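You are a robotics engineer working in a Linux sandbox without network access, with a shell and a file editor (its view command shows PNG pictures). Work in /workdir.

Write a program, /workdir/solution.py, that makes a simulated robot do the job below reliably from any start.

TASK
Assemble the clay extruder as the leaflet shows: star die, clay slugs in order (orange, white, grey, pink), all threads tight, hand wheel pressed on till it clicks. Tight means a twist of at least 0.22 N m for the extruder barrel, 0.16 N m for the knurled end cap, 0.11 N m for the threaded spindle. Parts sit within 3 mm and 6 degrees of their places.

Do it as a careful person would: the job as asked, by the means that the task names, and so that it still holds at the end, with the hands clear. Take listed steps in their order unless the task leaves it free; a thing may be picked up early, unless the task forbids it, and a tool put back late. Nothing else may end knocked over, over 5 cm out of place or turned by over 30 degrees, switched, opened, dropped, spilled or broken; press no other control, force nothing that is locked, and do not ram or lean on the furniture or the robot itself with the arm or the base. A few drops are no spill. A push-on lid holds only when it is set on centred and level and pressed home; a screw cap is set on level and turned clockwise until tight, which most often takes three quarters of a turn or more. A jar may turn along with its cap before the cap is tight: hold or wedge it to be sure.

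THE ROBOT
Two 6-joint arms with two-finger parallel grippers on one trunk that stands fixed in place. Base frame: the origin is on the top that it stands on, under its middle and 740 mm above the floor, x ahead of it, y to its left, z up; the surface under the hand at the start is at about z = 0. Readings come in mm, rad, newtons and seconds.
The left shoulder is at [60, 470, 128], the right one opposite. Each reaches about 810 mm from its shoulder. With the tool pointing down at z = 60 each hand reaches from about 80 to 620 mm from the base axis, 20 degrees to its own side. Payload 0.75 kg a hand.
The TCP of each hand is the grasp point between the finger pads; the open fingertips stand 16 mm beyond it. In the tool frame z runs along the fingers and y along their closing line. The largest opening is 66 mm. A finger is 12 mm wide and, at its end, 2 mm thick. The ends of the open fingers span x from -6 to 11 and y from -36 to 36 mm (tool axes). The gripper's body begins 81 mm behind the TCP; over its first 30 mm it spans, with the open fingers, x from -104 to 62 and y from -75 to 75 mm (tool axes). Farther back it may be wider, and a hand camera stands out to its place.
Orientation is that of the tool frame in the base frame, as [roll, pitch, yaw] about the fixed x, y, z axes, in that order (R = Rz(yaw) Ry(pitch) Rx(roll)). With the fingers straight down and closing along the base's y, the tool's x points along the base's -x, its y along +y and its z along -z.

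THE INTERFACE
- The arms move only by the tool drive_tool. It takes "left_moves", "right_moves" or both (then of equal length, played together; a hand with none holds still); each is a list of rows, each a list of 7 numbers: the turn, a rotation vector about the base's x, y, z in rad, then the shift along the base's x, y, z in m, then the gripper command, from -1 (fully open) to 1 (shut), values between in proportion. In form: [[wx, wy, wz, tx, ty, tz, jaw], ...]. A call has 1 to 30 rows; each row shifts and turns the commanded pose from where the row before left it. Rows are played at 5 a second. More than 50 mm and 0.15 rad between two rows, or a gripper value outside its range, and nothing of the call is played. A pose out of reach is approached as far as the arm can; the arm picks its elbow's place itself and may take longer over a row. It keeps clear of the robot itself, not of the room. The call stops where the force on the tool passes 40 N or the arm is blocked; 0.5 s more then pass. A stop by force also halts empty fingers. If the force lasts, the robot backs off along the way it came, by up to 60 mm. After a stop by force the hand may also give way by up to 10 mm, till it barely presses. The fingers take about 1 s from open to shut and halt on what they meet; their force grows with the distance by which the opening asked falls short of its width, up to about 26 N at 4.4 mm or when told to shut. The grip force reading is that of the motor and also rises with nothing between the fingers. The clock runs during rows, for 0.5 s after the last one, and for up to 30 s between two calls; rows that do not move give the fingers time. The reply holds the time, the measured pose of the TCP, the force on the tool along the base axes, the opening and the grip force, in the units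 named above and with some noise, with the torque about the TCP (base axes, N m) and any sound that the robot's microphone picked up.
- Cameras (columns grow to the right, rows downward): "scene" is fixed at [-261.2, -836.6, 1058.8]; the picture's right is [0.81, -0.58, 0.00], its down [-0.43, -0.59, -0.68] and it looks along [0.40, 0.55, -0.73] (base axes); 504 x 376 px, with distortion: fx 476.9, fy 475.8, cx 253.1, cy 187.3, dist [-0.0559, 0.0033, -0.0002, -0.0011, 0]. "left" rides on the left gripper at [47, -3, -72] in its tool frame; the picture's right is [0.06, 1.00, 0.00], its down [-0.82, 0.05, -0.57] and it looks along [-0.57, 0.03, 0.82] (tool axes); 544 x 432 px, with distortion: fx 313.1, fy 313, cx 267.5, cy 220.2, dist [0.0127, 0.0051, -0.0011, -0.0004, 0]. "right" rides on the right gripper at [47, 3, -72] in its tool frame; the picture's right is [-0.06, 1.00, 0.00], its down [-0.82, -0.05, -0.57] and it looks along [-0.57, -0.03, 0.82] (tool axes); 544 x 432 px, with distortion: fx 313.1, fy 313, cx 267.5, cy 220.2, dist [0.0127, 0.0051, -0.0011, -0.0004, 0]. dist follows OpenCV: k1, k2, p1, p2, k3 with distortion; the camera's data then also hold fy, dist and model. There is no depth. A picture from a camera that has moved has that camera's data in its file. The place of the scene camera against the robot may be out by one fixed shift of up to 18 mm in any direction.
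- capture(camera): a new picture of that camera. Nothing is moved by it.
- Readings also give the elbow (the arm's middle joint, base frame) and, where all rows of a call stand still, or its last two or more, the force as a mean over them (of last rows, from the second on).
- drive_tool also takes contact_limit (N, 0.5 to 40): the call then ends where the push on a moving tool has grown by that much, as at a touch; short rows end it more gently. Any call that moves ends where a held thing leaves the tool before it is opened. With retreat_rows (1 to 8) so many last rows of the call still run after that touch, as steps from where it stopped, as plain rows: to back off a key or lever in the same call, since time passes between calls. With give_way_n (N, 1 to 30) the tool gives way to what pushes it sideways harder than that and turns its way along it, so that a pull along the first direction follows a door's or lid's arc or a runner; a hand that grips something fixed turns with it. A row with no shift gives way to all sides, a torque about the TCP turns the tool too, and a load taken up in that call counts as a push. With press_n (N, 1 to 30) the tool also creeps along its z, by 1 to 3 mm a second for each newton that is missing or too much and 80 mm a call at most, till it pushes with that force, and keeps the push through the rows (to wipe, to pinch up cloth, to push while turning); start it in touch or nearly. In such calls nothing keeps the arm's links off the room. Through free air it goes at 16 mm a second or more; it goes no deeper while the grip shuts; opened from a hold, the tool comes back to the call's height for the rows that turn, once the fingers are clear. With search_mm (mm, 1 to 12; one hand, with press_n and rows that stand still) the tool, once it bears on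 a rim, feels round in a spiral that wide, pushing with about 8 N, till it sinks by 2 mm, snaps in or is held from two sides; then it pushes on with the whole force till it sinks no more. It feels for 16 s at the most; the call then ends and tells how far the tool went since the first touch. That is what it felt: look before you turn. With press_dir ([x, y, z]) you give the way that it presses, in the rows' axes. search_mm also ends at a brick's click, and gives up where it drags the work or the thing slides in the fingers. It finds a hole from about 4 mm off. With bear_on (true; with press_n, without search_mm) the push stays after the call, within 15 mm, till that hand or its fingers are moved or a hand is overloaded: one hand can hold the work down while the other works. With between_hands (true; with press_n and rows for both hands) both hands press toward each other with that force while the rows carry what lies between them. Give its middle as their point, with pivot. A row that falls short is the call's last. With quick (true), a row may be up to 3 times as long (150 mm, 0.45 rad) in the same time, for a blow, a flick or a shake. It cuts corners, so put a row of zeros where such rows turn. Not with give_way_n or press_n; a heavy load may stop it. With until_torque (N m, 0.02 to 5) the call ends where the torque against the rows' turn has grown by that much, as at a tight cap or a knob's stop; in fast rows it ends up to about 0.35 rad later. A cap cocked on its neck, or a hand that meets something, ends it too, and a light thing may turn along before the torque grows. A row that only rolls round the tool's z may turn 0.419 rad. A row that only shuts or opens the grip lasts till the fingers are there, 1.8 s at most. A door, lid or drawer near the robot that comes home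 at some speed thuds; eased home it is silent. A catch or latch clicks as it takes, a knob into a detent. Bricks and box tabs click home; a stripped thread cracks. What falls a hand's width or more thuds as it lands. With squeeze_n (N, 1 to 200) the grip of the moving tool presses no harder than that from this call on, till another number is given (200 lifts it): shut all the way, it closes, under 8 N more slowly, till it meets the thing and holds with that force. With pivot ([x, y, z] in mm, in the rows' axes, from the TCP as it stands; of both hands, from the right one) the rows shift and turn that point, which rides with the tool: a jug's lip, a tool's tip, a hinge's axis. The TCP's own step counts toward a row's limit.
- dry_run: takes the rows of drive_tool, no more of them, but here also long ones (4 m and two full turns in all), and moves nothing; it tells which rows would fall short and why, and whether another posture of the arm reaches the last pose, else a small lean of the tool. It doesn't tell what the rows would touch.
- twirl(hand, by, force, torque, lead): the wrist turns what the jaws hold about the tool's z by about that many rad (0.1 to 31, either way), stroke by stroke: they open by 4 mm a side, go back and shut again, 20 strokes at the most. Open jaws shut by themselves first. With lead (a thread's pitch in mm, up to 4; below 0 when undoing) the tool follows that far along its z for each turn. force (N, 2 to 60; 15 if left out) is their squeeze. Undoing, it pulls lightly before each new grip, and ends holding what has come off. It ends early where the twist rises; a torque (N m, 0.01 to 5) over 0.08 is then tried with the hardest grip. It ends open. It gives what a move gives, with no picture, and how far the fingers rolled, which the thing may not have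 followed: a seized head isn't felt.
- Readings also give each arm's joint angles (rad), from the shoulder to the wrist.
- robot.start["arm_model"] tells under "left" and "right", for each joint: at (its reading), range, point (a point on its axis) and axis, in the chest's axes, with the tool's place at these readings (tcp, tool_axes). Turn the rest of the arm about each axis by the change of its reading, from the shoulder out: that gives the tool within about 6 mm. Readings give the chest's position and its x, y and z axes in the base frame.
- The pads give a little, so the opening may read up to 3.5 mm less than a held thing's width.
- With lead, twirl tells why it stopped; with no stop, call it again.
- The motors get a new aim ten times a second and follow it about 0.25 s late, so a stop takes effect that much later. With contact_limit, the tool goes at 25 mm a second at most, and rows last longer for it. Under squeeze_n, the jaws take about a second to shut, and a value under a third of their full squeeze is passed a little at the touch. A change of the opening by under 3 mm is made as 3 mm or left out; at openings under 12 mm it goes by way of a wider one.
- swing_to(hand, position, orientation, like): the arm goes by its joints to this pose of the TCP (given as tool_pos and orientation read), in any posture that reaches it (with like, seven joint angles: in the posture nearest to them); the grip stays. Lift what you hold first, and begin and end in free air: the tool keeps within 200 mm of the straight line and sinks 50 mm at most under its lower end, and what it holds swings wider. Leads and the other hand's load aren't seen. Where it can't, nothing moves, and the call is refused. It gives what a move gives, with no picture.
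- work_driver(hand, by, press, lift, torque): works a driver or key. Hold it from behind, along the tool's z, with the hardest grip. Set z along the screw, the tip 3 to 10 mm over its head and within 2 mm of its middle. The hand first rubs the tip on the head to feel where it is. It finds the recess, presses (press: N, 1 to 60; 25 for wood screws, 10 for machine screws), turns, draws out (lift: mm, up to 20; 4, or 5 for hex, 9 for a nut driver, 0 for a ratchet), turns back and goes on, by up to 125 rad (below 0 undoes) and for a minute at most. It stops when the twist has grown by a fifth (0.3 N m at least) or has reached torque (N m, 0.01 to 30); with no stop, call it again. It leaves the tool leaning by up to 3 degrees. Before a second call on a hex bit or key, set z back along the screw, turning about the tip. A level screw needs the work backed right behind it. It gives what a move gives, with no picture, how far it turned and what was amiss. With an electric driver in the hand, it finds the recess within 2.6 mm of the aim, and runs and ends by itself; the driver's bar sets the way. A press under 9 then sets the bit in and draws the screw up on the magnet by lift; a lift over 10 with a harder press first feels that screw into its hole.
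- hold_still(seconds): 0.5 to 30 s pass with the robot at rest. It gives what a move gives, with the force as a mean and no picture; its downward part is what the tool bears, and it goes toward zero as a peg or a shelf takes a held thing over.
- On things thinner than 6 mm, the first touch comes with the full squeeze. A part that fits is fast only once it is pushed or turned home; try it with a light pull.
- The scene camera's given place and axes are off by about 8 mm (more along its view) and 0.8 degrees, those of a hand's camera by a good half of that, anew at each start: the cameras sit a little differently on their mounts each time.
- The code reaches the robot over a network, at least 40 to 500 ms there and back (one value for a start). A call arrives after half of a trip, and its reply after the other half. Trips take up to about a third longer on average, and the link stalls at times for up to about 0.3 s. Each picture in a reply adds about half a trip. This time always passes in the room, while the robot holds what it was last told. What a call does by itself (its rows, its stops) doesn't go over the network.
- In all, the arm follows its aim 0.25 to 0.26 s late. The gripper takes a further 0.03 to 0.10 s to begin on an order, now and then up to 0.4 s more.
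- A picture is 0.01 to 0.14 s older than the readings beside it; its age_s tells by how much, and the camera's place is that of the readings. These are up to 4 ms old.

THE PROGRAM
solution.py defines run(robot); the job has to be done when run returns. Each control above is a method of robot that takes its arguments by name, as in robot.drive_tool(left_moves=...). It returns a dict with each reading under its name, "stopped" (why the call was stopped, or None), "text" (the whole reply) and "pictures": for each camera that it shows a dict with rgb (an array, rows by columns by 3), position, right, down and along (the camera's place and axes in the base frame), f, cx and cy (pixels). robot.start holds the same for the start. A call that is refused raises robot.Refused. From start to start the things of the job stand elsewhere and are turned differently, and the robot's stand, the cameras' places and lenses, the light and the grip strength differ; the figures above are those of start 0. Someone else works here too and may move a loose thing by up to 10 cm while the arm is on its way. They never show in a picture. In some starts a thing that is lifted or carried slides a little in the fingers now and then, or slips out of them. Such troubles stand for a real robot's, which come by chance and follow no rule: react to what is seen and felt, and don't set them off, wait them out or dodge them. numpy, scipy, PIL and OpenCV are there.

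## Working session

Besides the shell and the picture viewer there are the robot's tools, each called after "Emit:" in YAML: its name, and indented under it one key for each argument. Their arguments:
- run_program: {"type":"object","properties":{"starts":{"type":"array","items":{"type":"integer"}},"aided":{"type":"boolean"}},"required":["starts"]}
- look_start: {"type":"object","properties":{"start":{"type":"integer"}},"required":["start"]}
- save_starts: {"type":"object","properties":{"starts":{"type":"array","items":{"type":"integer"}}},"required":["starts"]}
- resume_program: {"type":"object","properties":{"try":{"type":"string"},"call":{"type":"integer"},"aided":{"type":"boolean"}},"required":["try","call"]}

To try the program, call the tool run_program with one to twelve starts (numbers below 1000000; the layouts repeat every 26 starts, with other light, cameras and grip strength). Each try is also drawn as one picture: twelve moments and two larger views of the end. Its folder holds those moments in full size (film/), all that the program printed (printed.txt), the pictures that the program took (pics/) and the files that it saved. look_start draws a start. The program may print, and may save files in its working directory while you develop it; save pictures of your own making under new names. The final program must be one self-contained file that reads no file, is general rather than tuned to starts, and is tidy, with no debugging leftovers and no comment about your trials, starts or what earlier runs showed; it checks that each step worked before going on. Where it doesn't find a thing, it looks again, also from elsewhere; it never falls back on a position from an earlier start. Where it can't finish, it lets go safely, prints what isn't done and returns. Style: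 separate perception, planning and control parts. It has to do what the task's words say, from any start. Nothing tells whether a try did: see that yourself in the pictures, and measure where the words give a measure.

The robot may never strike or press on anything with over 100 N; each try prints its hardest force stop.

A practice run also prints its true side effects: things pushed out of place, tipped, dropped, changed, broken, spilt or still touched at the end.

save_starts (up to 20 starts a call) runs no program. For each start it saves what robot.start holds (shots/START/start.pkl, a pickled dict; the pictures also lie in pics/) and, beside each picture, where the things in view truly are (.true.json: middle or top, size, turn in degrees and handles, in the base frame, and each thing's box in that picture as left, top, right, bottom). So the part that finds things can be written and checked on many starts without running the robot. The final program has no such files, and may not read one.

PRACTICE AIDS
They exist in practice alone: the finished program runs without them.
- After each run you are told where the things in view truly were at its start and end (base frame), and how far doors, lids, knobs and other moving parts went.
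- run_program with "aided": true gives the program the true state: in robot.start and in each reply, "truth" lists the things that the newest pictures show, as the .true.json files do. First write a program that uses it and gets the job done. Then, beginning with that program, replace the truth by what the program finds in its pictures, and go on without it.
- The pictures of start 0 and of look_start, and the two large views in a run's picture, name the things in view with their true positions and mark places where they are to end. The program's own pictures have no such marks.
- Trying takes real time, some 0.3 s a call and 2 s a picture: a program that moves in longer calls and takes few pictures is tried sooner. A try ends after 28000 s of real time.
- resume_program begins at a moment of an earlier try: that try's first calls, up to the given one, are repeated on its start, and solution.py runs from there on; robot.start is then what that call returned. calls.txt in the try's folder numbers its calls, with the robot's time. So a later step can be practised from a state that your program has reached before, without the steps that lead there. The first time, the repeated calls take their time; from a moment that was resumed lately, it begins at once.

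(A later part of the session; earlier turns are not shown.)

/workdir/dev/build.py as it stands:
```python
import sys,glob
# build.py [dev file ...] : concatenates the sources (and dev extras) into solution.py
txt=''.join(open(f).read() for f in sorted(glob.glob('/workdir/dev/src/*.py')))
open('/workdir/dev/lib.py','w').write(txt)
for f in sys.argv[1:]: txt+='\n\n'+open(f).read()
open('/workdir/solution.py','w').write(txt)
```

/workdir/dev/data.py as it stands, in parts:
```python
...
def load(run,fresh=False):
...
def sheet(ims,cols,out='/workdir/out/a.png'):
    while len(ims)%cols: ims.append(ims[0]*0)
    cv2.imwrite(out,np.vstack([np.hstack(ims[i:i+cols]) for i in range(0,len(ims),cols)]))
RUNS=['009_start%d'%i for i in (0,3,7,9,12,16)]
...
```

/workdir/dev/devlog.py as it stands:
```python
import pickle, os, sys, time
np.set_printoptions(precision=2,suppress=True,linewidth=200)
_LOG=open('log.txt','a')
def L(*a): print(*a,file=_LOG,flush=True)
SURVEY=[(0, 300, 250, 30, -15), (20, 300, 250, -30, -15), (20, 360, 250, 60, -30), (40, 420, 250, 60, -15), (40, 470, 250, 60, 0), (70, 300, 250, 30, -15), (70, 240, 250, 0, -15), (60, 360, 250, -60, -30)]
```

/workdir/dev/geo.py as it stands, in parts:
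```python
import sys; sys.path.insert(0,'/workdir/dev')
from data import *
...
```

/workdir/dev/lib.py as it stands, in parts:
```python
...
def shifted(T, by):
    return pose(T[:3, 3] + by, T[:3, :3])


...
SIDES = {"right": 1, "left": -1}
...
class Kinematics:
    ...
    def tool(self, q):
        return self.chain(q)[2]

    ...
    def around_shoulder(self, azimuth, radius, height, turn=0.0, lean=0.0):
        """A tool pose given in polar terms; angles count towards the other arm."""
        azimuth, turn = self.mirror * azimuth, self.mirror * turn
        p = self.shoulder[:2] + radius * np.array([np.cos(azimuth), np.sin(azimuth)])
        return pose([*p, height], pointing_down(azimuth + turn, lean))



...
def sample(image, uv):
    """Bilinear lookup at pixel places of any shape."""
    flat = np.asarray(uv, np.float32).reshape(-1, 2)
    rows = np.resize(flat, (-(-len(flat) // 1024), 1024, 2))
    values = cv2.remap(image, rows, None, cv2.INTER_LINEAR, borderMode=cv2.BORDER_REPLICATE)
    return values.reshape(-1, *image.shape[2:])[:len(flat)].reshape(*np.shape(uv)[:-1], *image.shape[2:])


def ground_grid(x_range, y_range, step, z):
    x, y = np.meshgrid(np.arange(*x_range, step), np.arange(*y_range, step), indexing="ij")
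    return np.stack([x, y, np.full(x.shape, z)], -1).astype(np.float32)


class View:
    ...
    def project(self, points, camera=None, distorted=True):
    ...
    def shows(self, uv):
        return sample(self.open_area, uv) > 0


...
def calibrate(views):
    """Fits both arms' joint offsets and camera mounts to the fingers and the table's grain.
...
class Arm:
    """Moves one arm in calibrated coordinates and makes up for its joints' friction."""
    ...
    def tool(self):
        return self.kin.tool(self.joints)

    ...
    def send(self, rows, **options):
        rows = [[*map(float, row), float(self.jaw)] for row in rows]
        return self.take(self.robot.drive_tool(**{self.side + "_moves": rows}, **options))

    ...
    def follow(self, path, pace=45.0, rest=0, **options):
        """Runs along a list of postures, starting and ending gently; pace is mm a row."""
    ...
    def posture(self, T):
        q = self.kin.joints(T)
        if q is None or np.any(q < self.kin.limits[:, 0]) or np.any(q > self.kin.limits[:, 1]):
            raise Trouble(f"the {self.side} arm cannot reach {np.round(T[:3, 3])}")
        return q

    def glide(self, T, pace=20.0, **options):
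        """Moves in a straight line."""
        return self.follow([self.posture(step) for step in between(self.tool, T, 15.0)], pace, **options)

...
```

Emit:
run_program:
  starts: [0]

```text
start 0: the program ran to its end; ended at 80 s after 76 calls; force stops 0; side effects: none; picture: runs/012_start0/film.png
truly, at the start (base frame, mm): cast extruder stand middle [300.0, -148.0, 31.0], turned -98.0 degrees; six-sided die holder middle [240.0, 126.0, 27.0], turned -90.0 degrees; star die middle [141.0, 134.0, 9.0], turned 88.0 degrees; orange clay slug middle [144.0, -110.0, 13.0], turned -38.0 degrees; white clay slug middle [195.0, -402.0, 17.0], turned 18.0 degrees; grey clay slug middle [99.0, -22.0, 8.0], turned -73.0 degrees; pink clay slug middle [458.0, -50.0, 17.0], turned -152.0 degrees; extruder piston middle [281.0, -404.0, 18.0], turned 66.0 degrees; extruder barrel middle [342.0, 75.0, 26.0], turned 73.0 degrees; knurled end cap middle [436.0, -115.0, 21.0], turned -55.0 degrees; threaded spindle middle [397.0, -413.0, 20.0], turned -68.0 degrees; hand wheel middle [396.0, 279.0, 19.0], turned -14.0 degrees; extruder ware board middle [320.0, -35.0, 5.0], turned -90.0 degrees; spindle block middle [389.0, -305.0, 32.0], turned -90.0 degrees; clay extruder leaflet middle [594.0, -50.0, 133.0], turned -90.0 degrees; sealed red paint pot middle [616.0, -477.0, 31.0], turned -78.0 degrees
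truly, at the end (base frame, mm): cast extruder stand middle [300.0, -148.0, 31.0], turned -98.0 degrees; six-sided die holder middle [240.0, 126.0, 27.0], turned -90.0 degrees; star die middle [141.0, 134.0, 9.0], turned 88.0 degrees; orange clay slug middle [144.0, -110.0, 13.0], turned -38.0 degrees; white clay slug middle [195.0, -402.0, 17.0], turned 18.0 degrees; grey clay slug middle [99.0, -22.0, 8.0], turned -73.0 degrees; pink clay slug middle [458.0, -50.0, 17.0], turned -152.0 degrees; extruder piston middle [281.0, -404.0, 18.0], turned 66.0 degrees; extruder barrel middle [342.0, 75.0, 26.0], turned 73.0 degrees; knurled end cap middle [436.0, -115.0, 21.0], turned -55.0 degrees; threaded spindle middle [397.0, -413.0, 20.0], turned -68.0 degrees; hand wheel middle [396.0, 279.0, 19.0], turned -14.0 degrees; extruder ware board middle [320.0, -35.0, 5.0], turned -90.0 degrees; spindle block middle [389.0, -305.0, 32.0], turned -90.0 degrees; clay extruder leaflet middle [594.0, -50.0, 133.0], turned -90.0 degrees; square die middle [241.0, 291.0, 14.0], turned -90.0 degrees
```

```bash
cd /workdir; cat runs/012_start0/log.txt
```

```text
4 0.1 [ 0.04  0.08  0.1  -0.01 -0.01  0.39] [ 0.21 -0.  ]
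4 0.2 [ 0.07  0.16  0.23 -0.06  0.02  0.02] [0.21 0.17]
4 0.3 [ 0.08  0.16  0.28 -0.06 -0.15  0.31] [0.21 0.28]
4 0.4 [ 0.05  0.16  0.3  -0.01  0.11  0.05] [0.21 0.28]
4 0.3 [ 0.06  0.15  0.33 -0.01  0.09  0.06] [0.21 0.28]
4 0.2 [ 0.04  0.23  0.32 -0.    0.03 -0.02] [0.32 0.28]
4 0.1 [ 0.1   0.24  0.36 -0.07 -0.31  0.45] [0.38 0.28]
4 0.0 [ 0.07  0.25  0.36 -0.   -0.16  0.24] [0.38 0.28]
4 -0.1 [ 0.1   0.27  0.48 -0.07 -0.52  0.11] [0.38 0.4 ]
4 -0.2 [ 0.09  0.28  0.47 -0.07 -0.74  0.04] [0.38 0.4 ]
4 0.0 [ 0.09  0.29  0.47 -0.07 -0.64  0.04] [0.38 0.4 ]
4 -0.2 [ 0.09  0.27  0.53 -0.06 -0.52  0.1 ] [0.38 0.4 ]
3 0.1 [ 0.01 -0.03  0.05  0.   -0.13  0.12] [ 0.11 -0.02]
3 0.2 [ 0.01 -0.01  0.02 -0.   -0.    0.01] [ 0.11 -0.02]
3 0.3 [ 0.    0.01 -0.01  0.06 -0.11  0.4 ] [ 0.11 -0.13]
3 0.4 [ 0.11 -0.03  0.02  0.06 -0.11  0.5 ] [ 0.11 -0.13]
3 0.3 [ 0.12  0.   -0.02  0.05 -0.15  0.22] [ 0.11 -0.13]
3 0.2 [ 0.15  0.03 -0.06 -0.01  0.2   0.21] [ 0.11 -0.13]
3 0.1 [ 0.16  0.02 -0.05  0.    0.03  0.21] [ 0.11 -0.13]
3 0.0 [ 0.15  0.02 -0.07 -0.01  0.22  0.1 ] [ 0.11 -0.13]
3 -0.1 [ 0.19 -0.01 -0.   -0.3  -0.21  0.35] [ 0.11 -0.13]
3 -0.2 [ 0.18  0.08 -0.13 -0.3   0.17  0.34] [ 0.11 -0.13]
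3 0.0 [ 0.17  0.06 -0.09 -0.3  -0.09 -0.07] [ 0.11 -0.13]
3 -0.2 [ 0.13  0.06 -0.07 -0.18 -0.28  0.21] [ 0.11 -0.13]
0 0.15 [ 0.01 -0.03  0.04 -0.    0.39 -0.34] [ 0.05 -0.06]
0 0.3 [ 0.07 -0.01 -0.03  0.    0.27 -0.27] [ 0.05 -0.06]
0 0.45 [ 0.31 -0.02 -0.01  0.    0.32 -0.04] [ 0.05 -0.06]
0 0.6 [ 0.44 -0.02  0.    0.    0.41  0.04] [ 0.05 -0.06]
0 0.75 [ 0.55 -0.03  0.03  0.    0.29 -0.09] [ 0.05 -0.06]
0 0.6 [ 0.57 -0.05  0.06  0.    0.1  -0.07] [ 0.05 -0.06]
0 0.45 [ 0.58 -0.04  0.05  0.    0.27 -0.06] [ 0.05 -0.06]
0 0.3 [ 0.58 -0.05  0.06  0.    0.15 -0.17] [ 0.05 -0.06]
0 0.15 [ 0.41 -0.06  0.09  0.    0.15 -0.22] [ 0.05 -0.06]
0 -0.0 [ 0.26  0.   -0.02  0.    0.19 -0.37] [ 0.05 -0.06]
0 -0.15 [ 0.18 -0.03  0.06  0.    0.14 -0.05] [ 0.05 -0.06]
0 -0.3 [ 0.05 -0.01  0.01  0.    0.28 -0.3 ] [ 0.05 -0.06]
0 -0.45 [-0.12 -0.02 -0.02  0.    0.43 -0.07] [ 0.05 -0.06]
0 -0.6 [-0.29  0.01  0.03  0.    0.37 -0.12] [ 0.05 -0.06]
0 -0.75 [-0.61 -0.02  0.09  0.   -0.01 -0.55] [ 0.05 -0.06]
0 -0.9 [-0.61  0.01 -0.01  0.    0.41 -0.04] [ 0.05 -0.06]
1 0.15 [-0.    0.05 -0.07 -0.    0.02 -0.12] [ 0.04 -0.05]
1 0.3 [-0.01  0.03 -0.02 -0.   -0.07 -0.24] [ 0.15 -0.05]
1 0.45 [ 0.01 -0.03  0.1  -0.   -0.3   0.07] [ 0.15 -0.05]
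1 0.6 [ 0.02  0.19  0.16 -0.   -0.35 -0.21] [0.26 0.12]
1 0.75 [-0.01  0.18  0.31 -0.   -0.32 -0.12] [0.38 0.12]
1 0.6 [-0.01  0.21  0.28  0.   -0.32  0.16] [0.38 0.12]
1 0.45 [-0.01  0.27  0.24 -0.   -0.34 -0.01] [0.38 0.12]
1 0.3 [-0.02  0.28  0.23 -0.   -0.22 -0.02] [0.38 0.12]
1 0.15 [ 0.01  0.29  0.22 -0.12 -0.22  0.02] [0.38 0.12]
1 -0.0 [ 0.01  0.25  0.25 -0.12 -0.04  0.02] [0.38 0.12]
1 -0.15 [-0.07  0.25  0.21 -0.   -0.29 -0.3 ] [0.38 0.12]
1 -0.3 [-0.09  0.29  0.14 -0.   -0.26 -0.2 ] [0.38 0.12]
1 -0.45 [-0.11  0.2   0.23 -0.23 -0.31 -0.19] [0.38 0.12]
1 -0.6 [-0.1   0.12  0.28 -0.23 -0.23 -0.07] [0.26 0.12]
1 -0.75 [-0.07 -0.03  0.1  -0.23 -0.07 -0.15] [0.04 0.12]
1 -0.9 [-0.1  -0.36  0.21 -0.12 -0.25  0.03] [-0.25  0.12]
2 0.15 [ 0.   -0.04  0.02  0.    0.2   0.06] [ 0.11 -0.08]
2 0.3 [ 0.01 -0.04  0.01 -0.    0.14  0.06] [ 0.11 -0.08]
2 0.45 [ 0.01 -0.04  0.01 -0.    0.14  0.06] [ 0.11 -0.08]
2 0.6 [-0.02 -0.08  0.28 -0.   -0.03  0.03] [0.05 0.15]
2 0.75 [-0.06 -0.08  0.72  0.12 -0.25 -0.08] [0.05 0.55]
2 0.6 [-0.05 -0.1   0.73  0.12 -0.06 -0.01] [0.05 0.55]
2 0.45 [-0.06 -0.06  0.64 -0.   -0.01 -0.17] [0.05 0.55]
2 0.3 [-0.05 -0.03  0.56 -0.    0.15 -0.05] [0.05 0.55]
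2 0.15 [-0.06 -0.08  0.57  0.12  0.08  0.09] [0.05 0.55]
2 -0.0 [-0.04 -0.12  0.4   0.    0.12  0.13] [0.05 0.32]
2 -0.15 [-0.   -0.13  0.18  0.    0.12 -0.23] [-0.06  0.15]
2 -0.3 [-0.03 -0.17  0.18  0.12  0.05  0.07] [-0.06  0.03]
2 -0.45 [-0.04 -0.12 -0.37 -0.11  0.26 -0.26] [-0.06 -0.48]
2 -0.6 [-0.04 -0.15 -0.62 -0.11  0.37 -0.14] [-0.06 -0.66]
2 -0.75 [-0.04 -0.14 -0.78  0.    0.41 -0.04] [-0.06 -0.77]
2 -0.9 [-0.07 -0.19 -0.82  0.12  0.37 -0.32] [-0.06 -0.94]
```

```bash
cd /workdir; cat > dev/e3.py <<'E'
def run(robot):
    arms={s:Arm(robot,s) for s in SIDES}
    for a in arms.values(): a.follow([a.posture(a.kin.around_shoulder(0,280,260))])
    a=arms['right']; rng=np.random.default_rng(0)
    T=a.kin.around_shoulder(.9,410,200); a.follow([a.posture(T)]); T=shifted(T,[0,0,-30]); a.glide(T)
    p0=a.tool[:3,3]
    def sh(x,y,z): return [0,0,0,x/1000,y/1000,z/1000]
    for nm,n,h in (('fast',1,12),('mid',3,12),('slow',10,12)):
      for dx in (0,.25):
        o=[]
        for i in range(8):
            a.send([sh(dx,0,h),sh(0,0,0)]+[sh(0,0,-h/n)]*n+[sh(0,0,0)]); o.append(a.tool[:3,3]-p0)
        L(nm,dx); L(np.round(np.array(o).T,1))
E
python3 dev/build.py dev/devlog.py dev/e3.py
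```

```text
(no output)
```

Emit:
run_program:
  starts: [0]

```text
start 0: the program ran to its end; ended at 111 s after 52 calls; force stops 0; side effects: none; picture: runs/013_start0/film.png
truly, at the start (base frame, mm): cast extruder stand middle [300.0, -148.0, 31.0], turned -98.0 degrees; six-sided die holder middle [240.0, 126.0, 27.0], turned -90.0 degrees; star die middle [141.0, 134.0, 9.0], turned 88.0 degrees; orange clay slug middle [144.0, -110.0, 13.0], turned -38.0 degrees; white clay slug middle [195.0, -402.0, 17.0], turned 18.0 degrees; grey clay slug middle [99.0, -22.0, 8.0], turned -73.0 degrees; pink clay slug middle [458.0, -50.0, 17.0], turned -152.0 degrees; extruder piston middle [281.0, -404.0, 18.0], turned 66.0 degrees; extruder barrel middle [342.0, 75.0, 26.0], turned 73.0 degrees; knurled end cap middle [436.0, -115.0, 21.0], turned -55.0 degrees; threaded spindle middle [397.0, -413.0, 20.0], turned -68.0 degrees; hand wheel middle [396.0, 279.0, 19.0], turned -14.0 degrees; extruder ware board middle [320.0, -35.0, 5.0], turned -90.0 degrees; spindle block middle [389.0, -305.0, 32.0], turned -90.0 degrees; clay extruder leaflet middle [594.0, -50.0, 133.0], turned -90.0 degrees; sealed red paint pot middle [616.0, -477.0, 31.0], turned -78.0 degrees
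truly, at the end (base frame, mm): cast extruder stand middle [300.0, -148.0, 31.0], turned -98.0 degrees; six-sided die holder middle [240.0, 126.0, 27.0], turned -90.0 degrees; star die middle [141.0, 134.0, 9.0], turned 88.0 degrees; orange clay slug middle [144.0, -110.0, 13.0], turned -38.0 degrees; white clay slug middle [195.0, -402.0, 17.0], turned 18.0 degrees; grey clay slug middle [99.0, -22.0, 8.0], turned -73.0 degrees; pink clay slug middle [458.0, -50.0, 17.0], turned -152.0 degrees; extruder piston middle [281.0, -404.0, 18.0], turned 66.0 degrees; extruder barrel middle [342.0, 75.0, 26.0], turned 73.0 degrees; knurled end cap middle [436.0, -115.0, 21.0], turned -55.0 degrees; threaded spindle middle [397.0, -413.0, 20.0], turned -68.0 degrees; hand wheel middle [396.0, 279.0, 19.0], turned -14.0 degrees; extruder ware board middle [320.0, -35.0, 5.0], turned -90.0 degrees; spindle block middle [389.0, -305.0, 32.0], turned -90.0 degrees; clay extruder leaflet middle [594.0, -50.0, 133.0], turned -90.0 degrees; square die middle [241.0, 291.0, 14.0], turned -90.0 degrees
```

```bash
cd /workdir; cat runs/013_start0/log.txt
```

```text
fast 0
[[ 0.6  0.1  0.3 -0.1  0.2  0.4  0.5  0.1]
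 [ 1.2  0.3  0.8  0.5  0.8  1.2  1.4  1. ]
 [ 0.4 -2.3 -1.2 -2.  -1.4 -0.9 -0.1 -0.4]]
fast 0.25
[[-1.2 -0.3 -0.8 -0.4 -0.2 -0.1  0.7  0.3]
 [-0.4  0.6  0.7  0.7  1.1  1.3  2.7  1.6]
 [-3.9 -2.2 -3.4 -2.7 -1.9 -1.6 -0.9 -2.7]]
mid 0
[[ 0.3  0.5 -0.  -0.2  0.2 -0.3  0.4 -0.2]
 [ 1.7  1.9  1.8  1.3  1.8  1.1  1.8  1.3]
 [-2.8 -1.2 -2.2 -4.  -2.5 -4.3 -2.7 -3.7]]
mid 0.25
[[ 0.6  0.8  0.6  0.6  1.   1.2  1.   1.1]
 [ 2.2  2.4  2.1  2.2  2.5  2.7  2.5  2.7]
 [-1.7 -1.5 -1.9 -1.9 -2.3 -1.4 -1.4 -1.9]]
slow 0
[[ 1.1  1.3  1.3  1.4  1.5  1.5  1.6  1.4]
 [ 2.5  2.5  2.5  2.4  2.5  2.3  2.4  2.1]
 [-2.  -1.7 -1.7 -1.9 -1.5 -2.  -2.3 -2.5]]
slow 0.25
[[ 1.6  1.6  2.   2.1  2.1  2.2  2.4  2.5]
 [ 2.3  2.1  2.5  2.6  2.4  2.5  2.5  2.5]
 [-2.3 -2.4 -1.8 -1.6 -1.7 -1.8 -1.9 -1.8]]
```

```bash
cd /workdir
python3 - <<'E'
import json,glob,numpy as np
S={'cast extruder stand':'st','six-sided die holder':'ho','extruder barrel':'ba','threaded spindle':'sp','spindle block':'bl','knurled end cap':'cap','pink clay slug':'pk','clay extruder leaflet':'lf'}
for i in range(26):
    T={}
    for f in glob.glob(f'shots/{i}/pics/*.true.json'):
        for t in json.load(open(f))['things']: T[t['name']]=t
    o=[]
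    for n,k in S.items():
        if n in T:
            c=T[n]['centre']; R=min(np.hypot(c[0]-60,c[1]+470),np.hypot(c[0]-60,c[1]-470))
            o.append('%s %d,%d'%(k,c[0],c[1])+(' R%d'%R if k in('st','ba','cap','pk') else ''))
    print(i,' | '.join(o))
E
python3 - <<'E'
import sys; sys.path.insert(0,'/workdir/dev')
from data import *
ims=[]
for run in RUNS[:4]:
    D=load(run); g=ground_grid((-200,760),(-640,640),2,0.)
    acc=[]
    for v in D['views']:
        uv=v.project(g); m=v.shows(uv)&(np.linalg.norm(g-v.eye,axis=-1)<560)
        acc.append(np.where(m[...,None],sample(v.rgb,uv),np.nan))
    im=np.nan_to_num(np.nanmedian(acc,0)).astype(np.uint8)[::-1,::-1,::-1].copy()
    for x in range(-200,760,100): cv2.putText(im,str(x),(0,int((760-x)/2)),0,.4,(0,255,255))
    cv2.drawMarker(im,(320,380),(0,0,255))
    ims.append(im)
sheet(ims,2)
E
```

```text
0 st 300,-148 R401 | ho 240,126 | ba 342,75 R485 | sp 397,-413 | bl 389,-305 | cap 436,-115 R517 | pk 458,-50 R578 | lf 594,-50
1 st 351,0 R552 | ho 291,160 | ba 385,112 R483 | sp 374,-240 | bl 441,-270 | cap 365,-135 R453 | pk 489,-102 R565 | lf 644,0
2 st 442,-42 R573 | ho 291,160 | ba 385,195 R425 | sp 386,-322 | bl 441,-270 | cap 474,-170 R511 | pk 373,-193 R417 | lf 644,0
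3 st 351,0 R552 | ho 291,160 | ba 439,105 R526 | sp 379,-306 | bl 441,-270 | cap 452,5 R608 | pk 371,-130 R460 | lf 644,0
4 st 292,-84 R450 | ho 83,-43 | ba 398,95 R504 | sp 310,-429 | bl 391,-320 | cap 418,-68 R538 | pk 447,-128 R516 | lf 594,-50
5 st 351,-50 R510 | ho 291,110 | ba 440,57 R561 | sp 528,-297 | bl 441,-320 | cap 406,-167 R459 | pk 476,-40 R598 | lf 644,-50
6 st 384,-4 R567 | ho 291,160 | ba 505,43 R616 | sp 440,-376 | bl 441,-270 | cap 409,-164 R464 | pk 501,-91 R581 | lf 644,0
7 st 351,0 R552 | ho 291,160 | ba 478,-36 R602 | sp 534,-265 | bl 441,-270 | cap 472,-153 R519 | pk 495,60 R597 | lf 644,0
8 st 301,0 R528 | ho 83,88 | ba 404,56 R538 | sp 319,-285 | bl 391,-270 | cap 312,-199 R370 | pk 404,-50 R542 | lf 594,0
9 st 301,0 R528 | ho 241,160 | ba 429,-23 R579 | sp 362,-374 | bl 391,-270 | cap 424,-112 R510 | pk 291,-160 R386 | lf 598,9
10 st 351,0 R552 | ho 291,160 | ba 465,18 R606 | sp 533,-277 | bl 441,-270 | cap 486,-75 R580 | pk 382,177 R435 | lf 644,0
11 st 345,63 R496 | ho 291,160 | ba 469,-16 R611 | sp 450,-354 | bl 441,-270 | cap 473,-107 R549 | pk 471,-183 R501 | lf 644,0
12 st 374,8 R558 | ho 149,159 | ba 507,80 R593 | sp 390,-363 | bl 441,-270 | cap 480,179 R510 | pk 433,-151 R490 | lf 650,-22
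13 st 351,-50 R510 | ho 291,110 | ba 471,-51 R586 | sp 508,-288 | bl 441,-320 | cap 433,-176 R474 | pk 499,-116 R563
14 st 351,0 R552 | ho 291,160 | ba 482,154 R527 | sp 375,-397 | bl 441,-270 | cap 500,-127 R557 | pk 442,-30 R582 | lf 644,0
15 st 362,61 R508 | ho 291,160 | ba 456,-80 R555 | sp 379,-319 | bl 441,-270 | cap 409,-171 R459 | pk 344,-169 R413 | lf 645,28
16 st 355,166 R423 | ho 133,183 | ba 470,142 R525 | sp 487,-359 | bl 441,-270 | cap 362,-169 R426 | pk 461,-84 R556 | lf 644,0
17 st 351,0 R552 | ho 291,160 | ba 451,105 R534 | sp 437,-372 | bl 441,-270 | cap 458,-14 R605 | pk 464,-134 R525 | lf 648,25
18 st 356,-40 R522 | ho 288,83 | ba 503,3 R643 | sp 416,-438 | bl 449,-343 | cap 346,-184 R404 | pk 378,-250 R386 | lf 644,-50
19 st 351,0 R552 | ho 291,160 | ba 392,145 R464 | sp 400,-379 | bl 441,-270 | cap 486,140 R538 | pk 485,18 R620 | lf 644,0
20 st 351,0 R552 | ho 291,160 | ba 497,8 R635 | sp 567,-228 | bl 441,-270 | cap 503,-158 R541 | pk 392,112 R488 | lf 644,0
21 st 360,19 R541 | ho 289,169 | ba 499,109 R568 | sp 521,-260 | bl 427,-265 | cap 419,-140 R487 | pk 509,-30 R628 | lf 644,0
22 st 370,-120 R467 | ho 291,160 | ba 390,151 R458 | sp 387,-372 | bl 441,-270 | cap 478,-76 R574 | pk 504,80 R590 | lf 644,0
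23 st 350,-10 R543 | ho 124,71 | ba 473,-28 R604 | sp 510,-276 | bl 436,-281 | cap 361,134 R451 | pk 372,-159 R440 | lf 644,0
24 st 346,-17 R535 | ho 283,142 | ba 482,132 R540 | sp 384,-409 | bl 441,-285 | cap 473,48 R590 | pk 457,-111 R535 | lf 644,0
25 st 367,21 R543 | ho 291,160 | ba 460,143 R516 | sp 435,-368 | bl 441,-270 | cap 350,-125 R450 | pk 481,24 R613 | lf 644,0<stdin>:10: RuntimeWarning: All-NaN slice encountered
```

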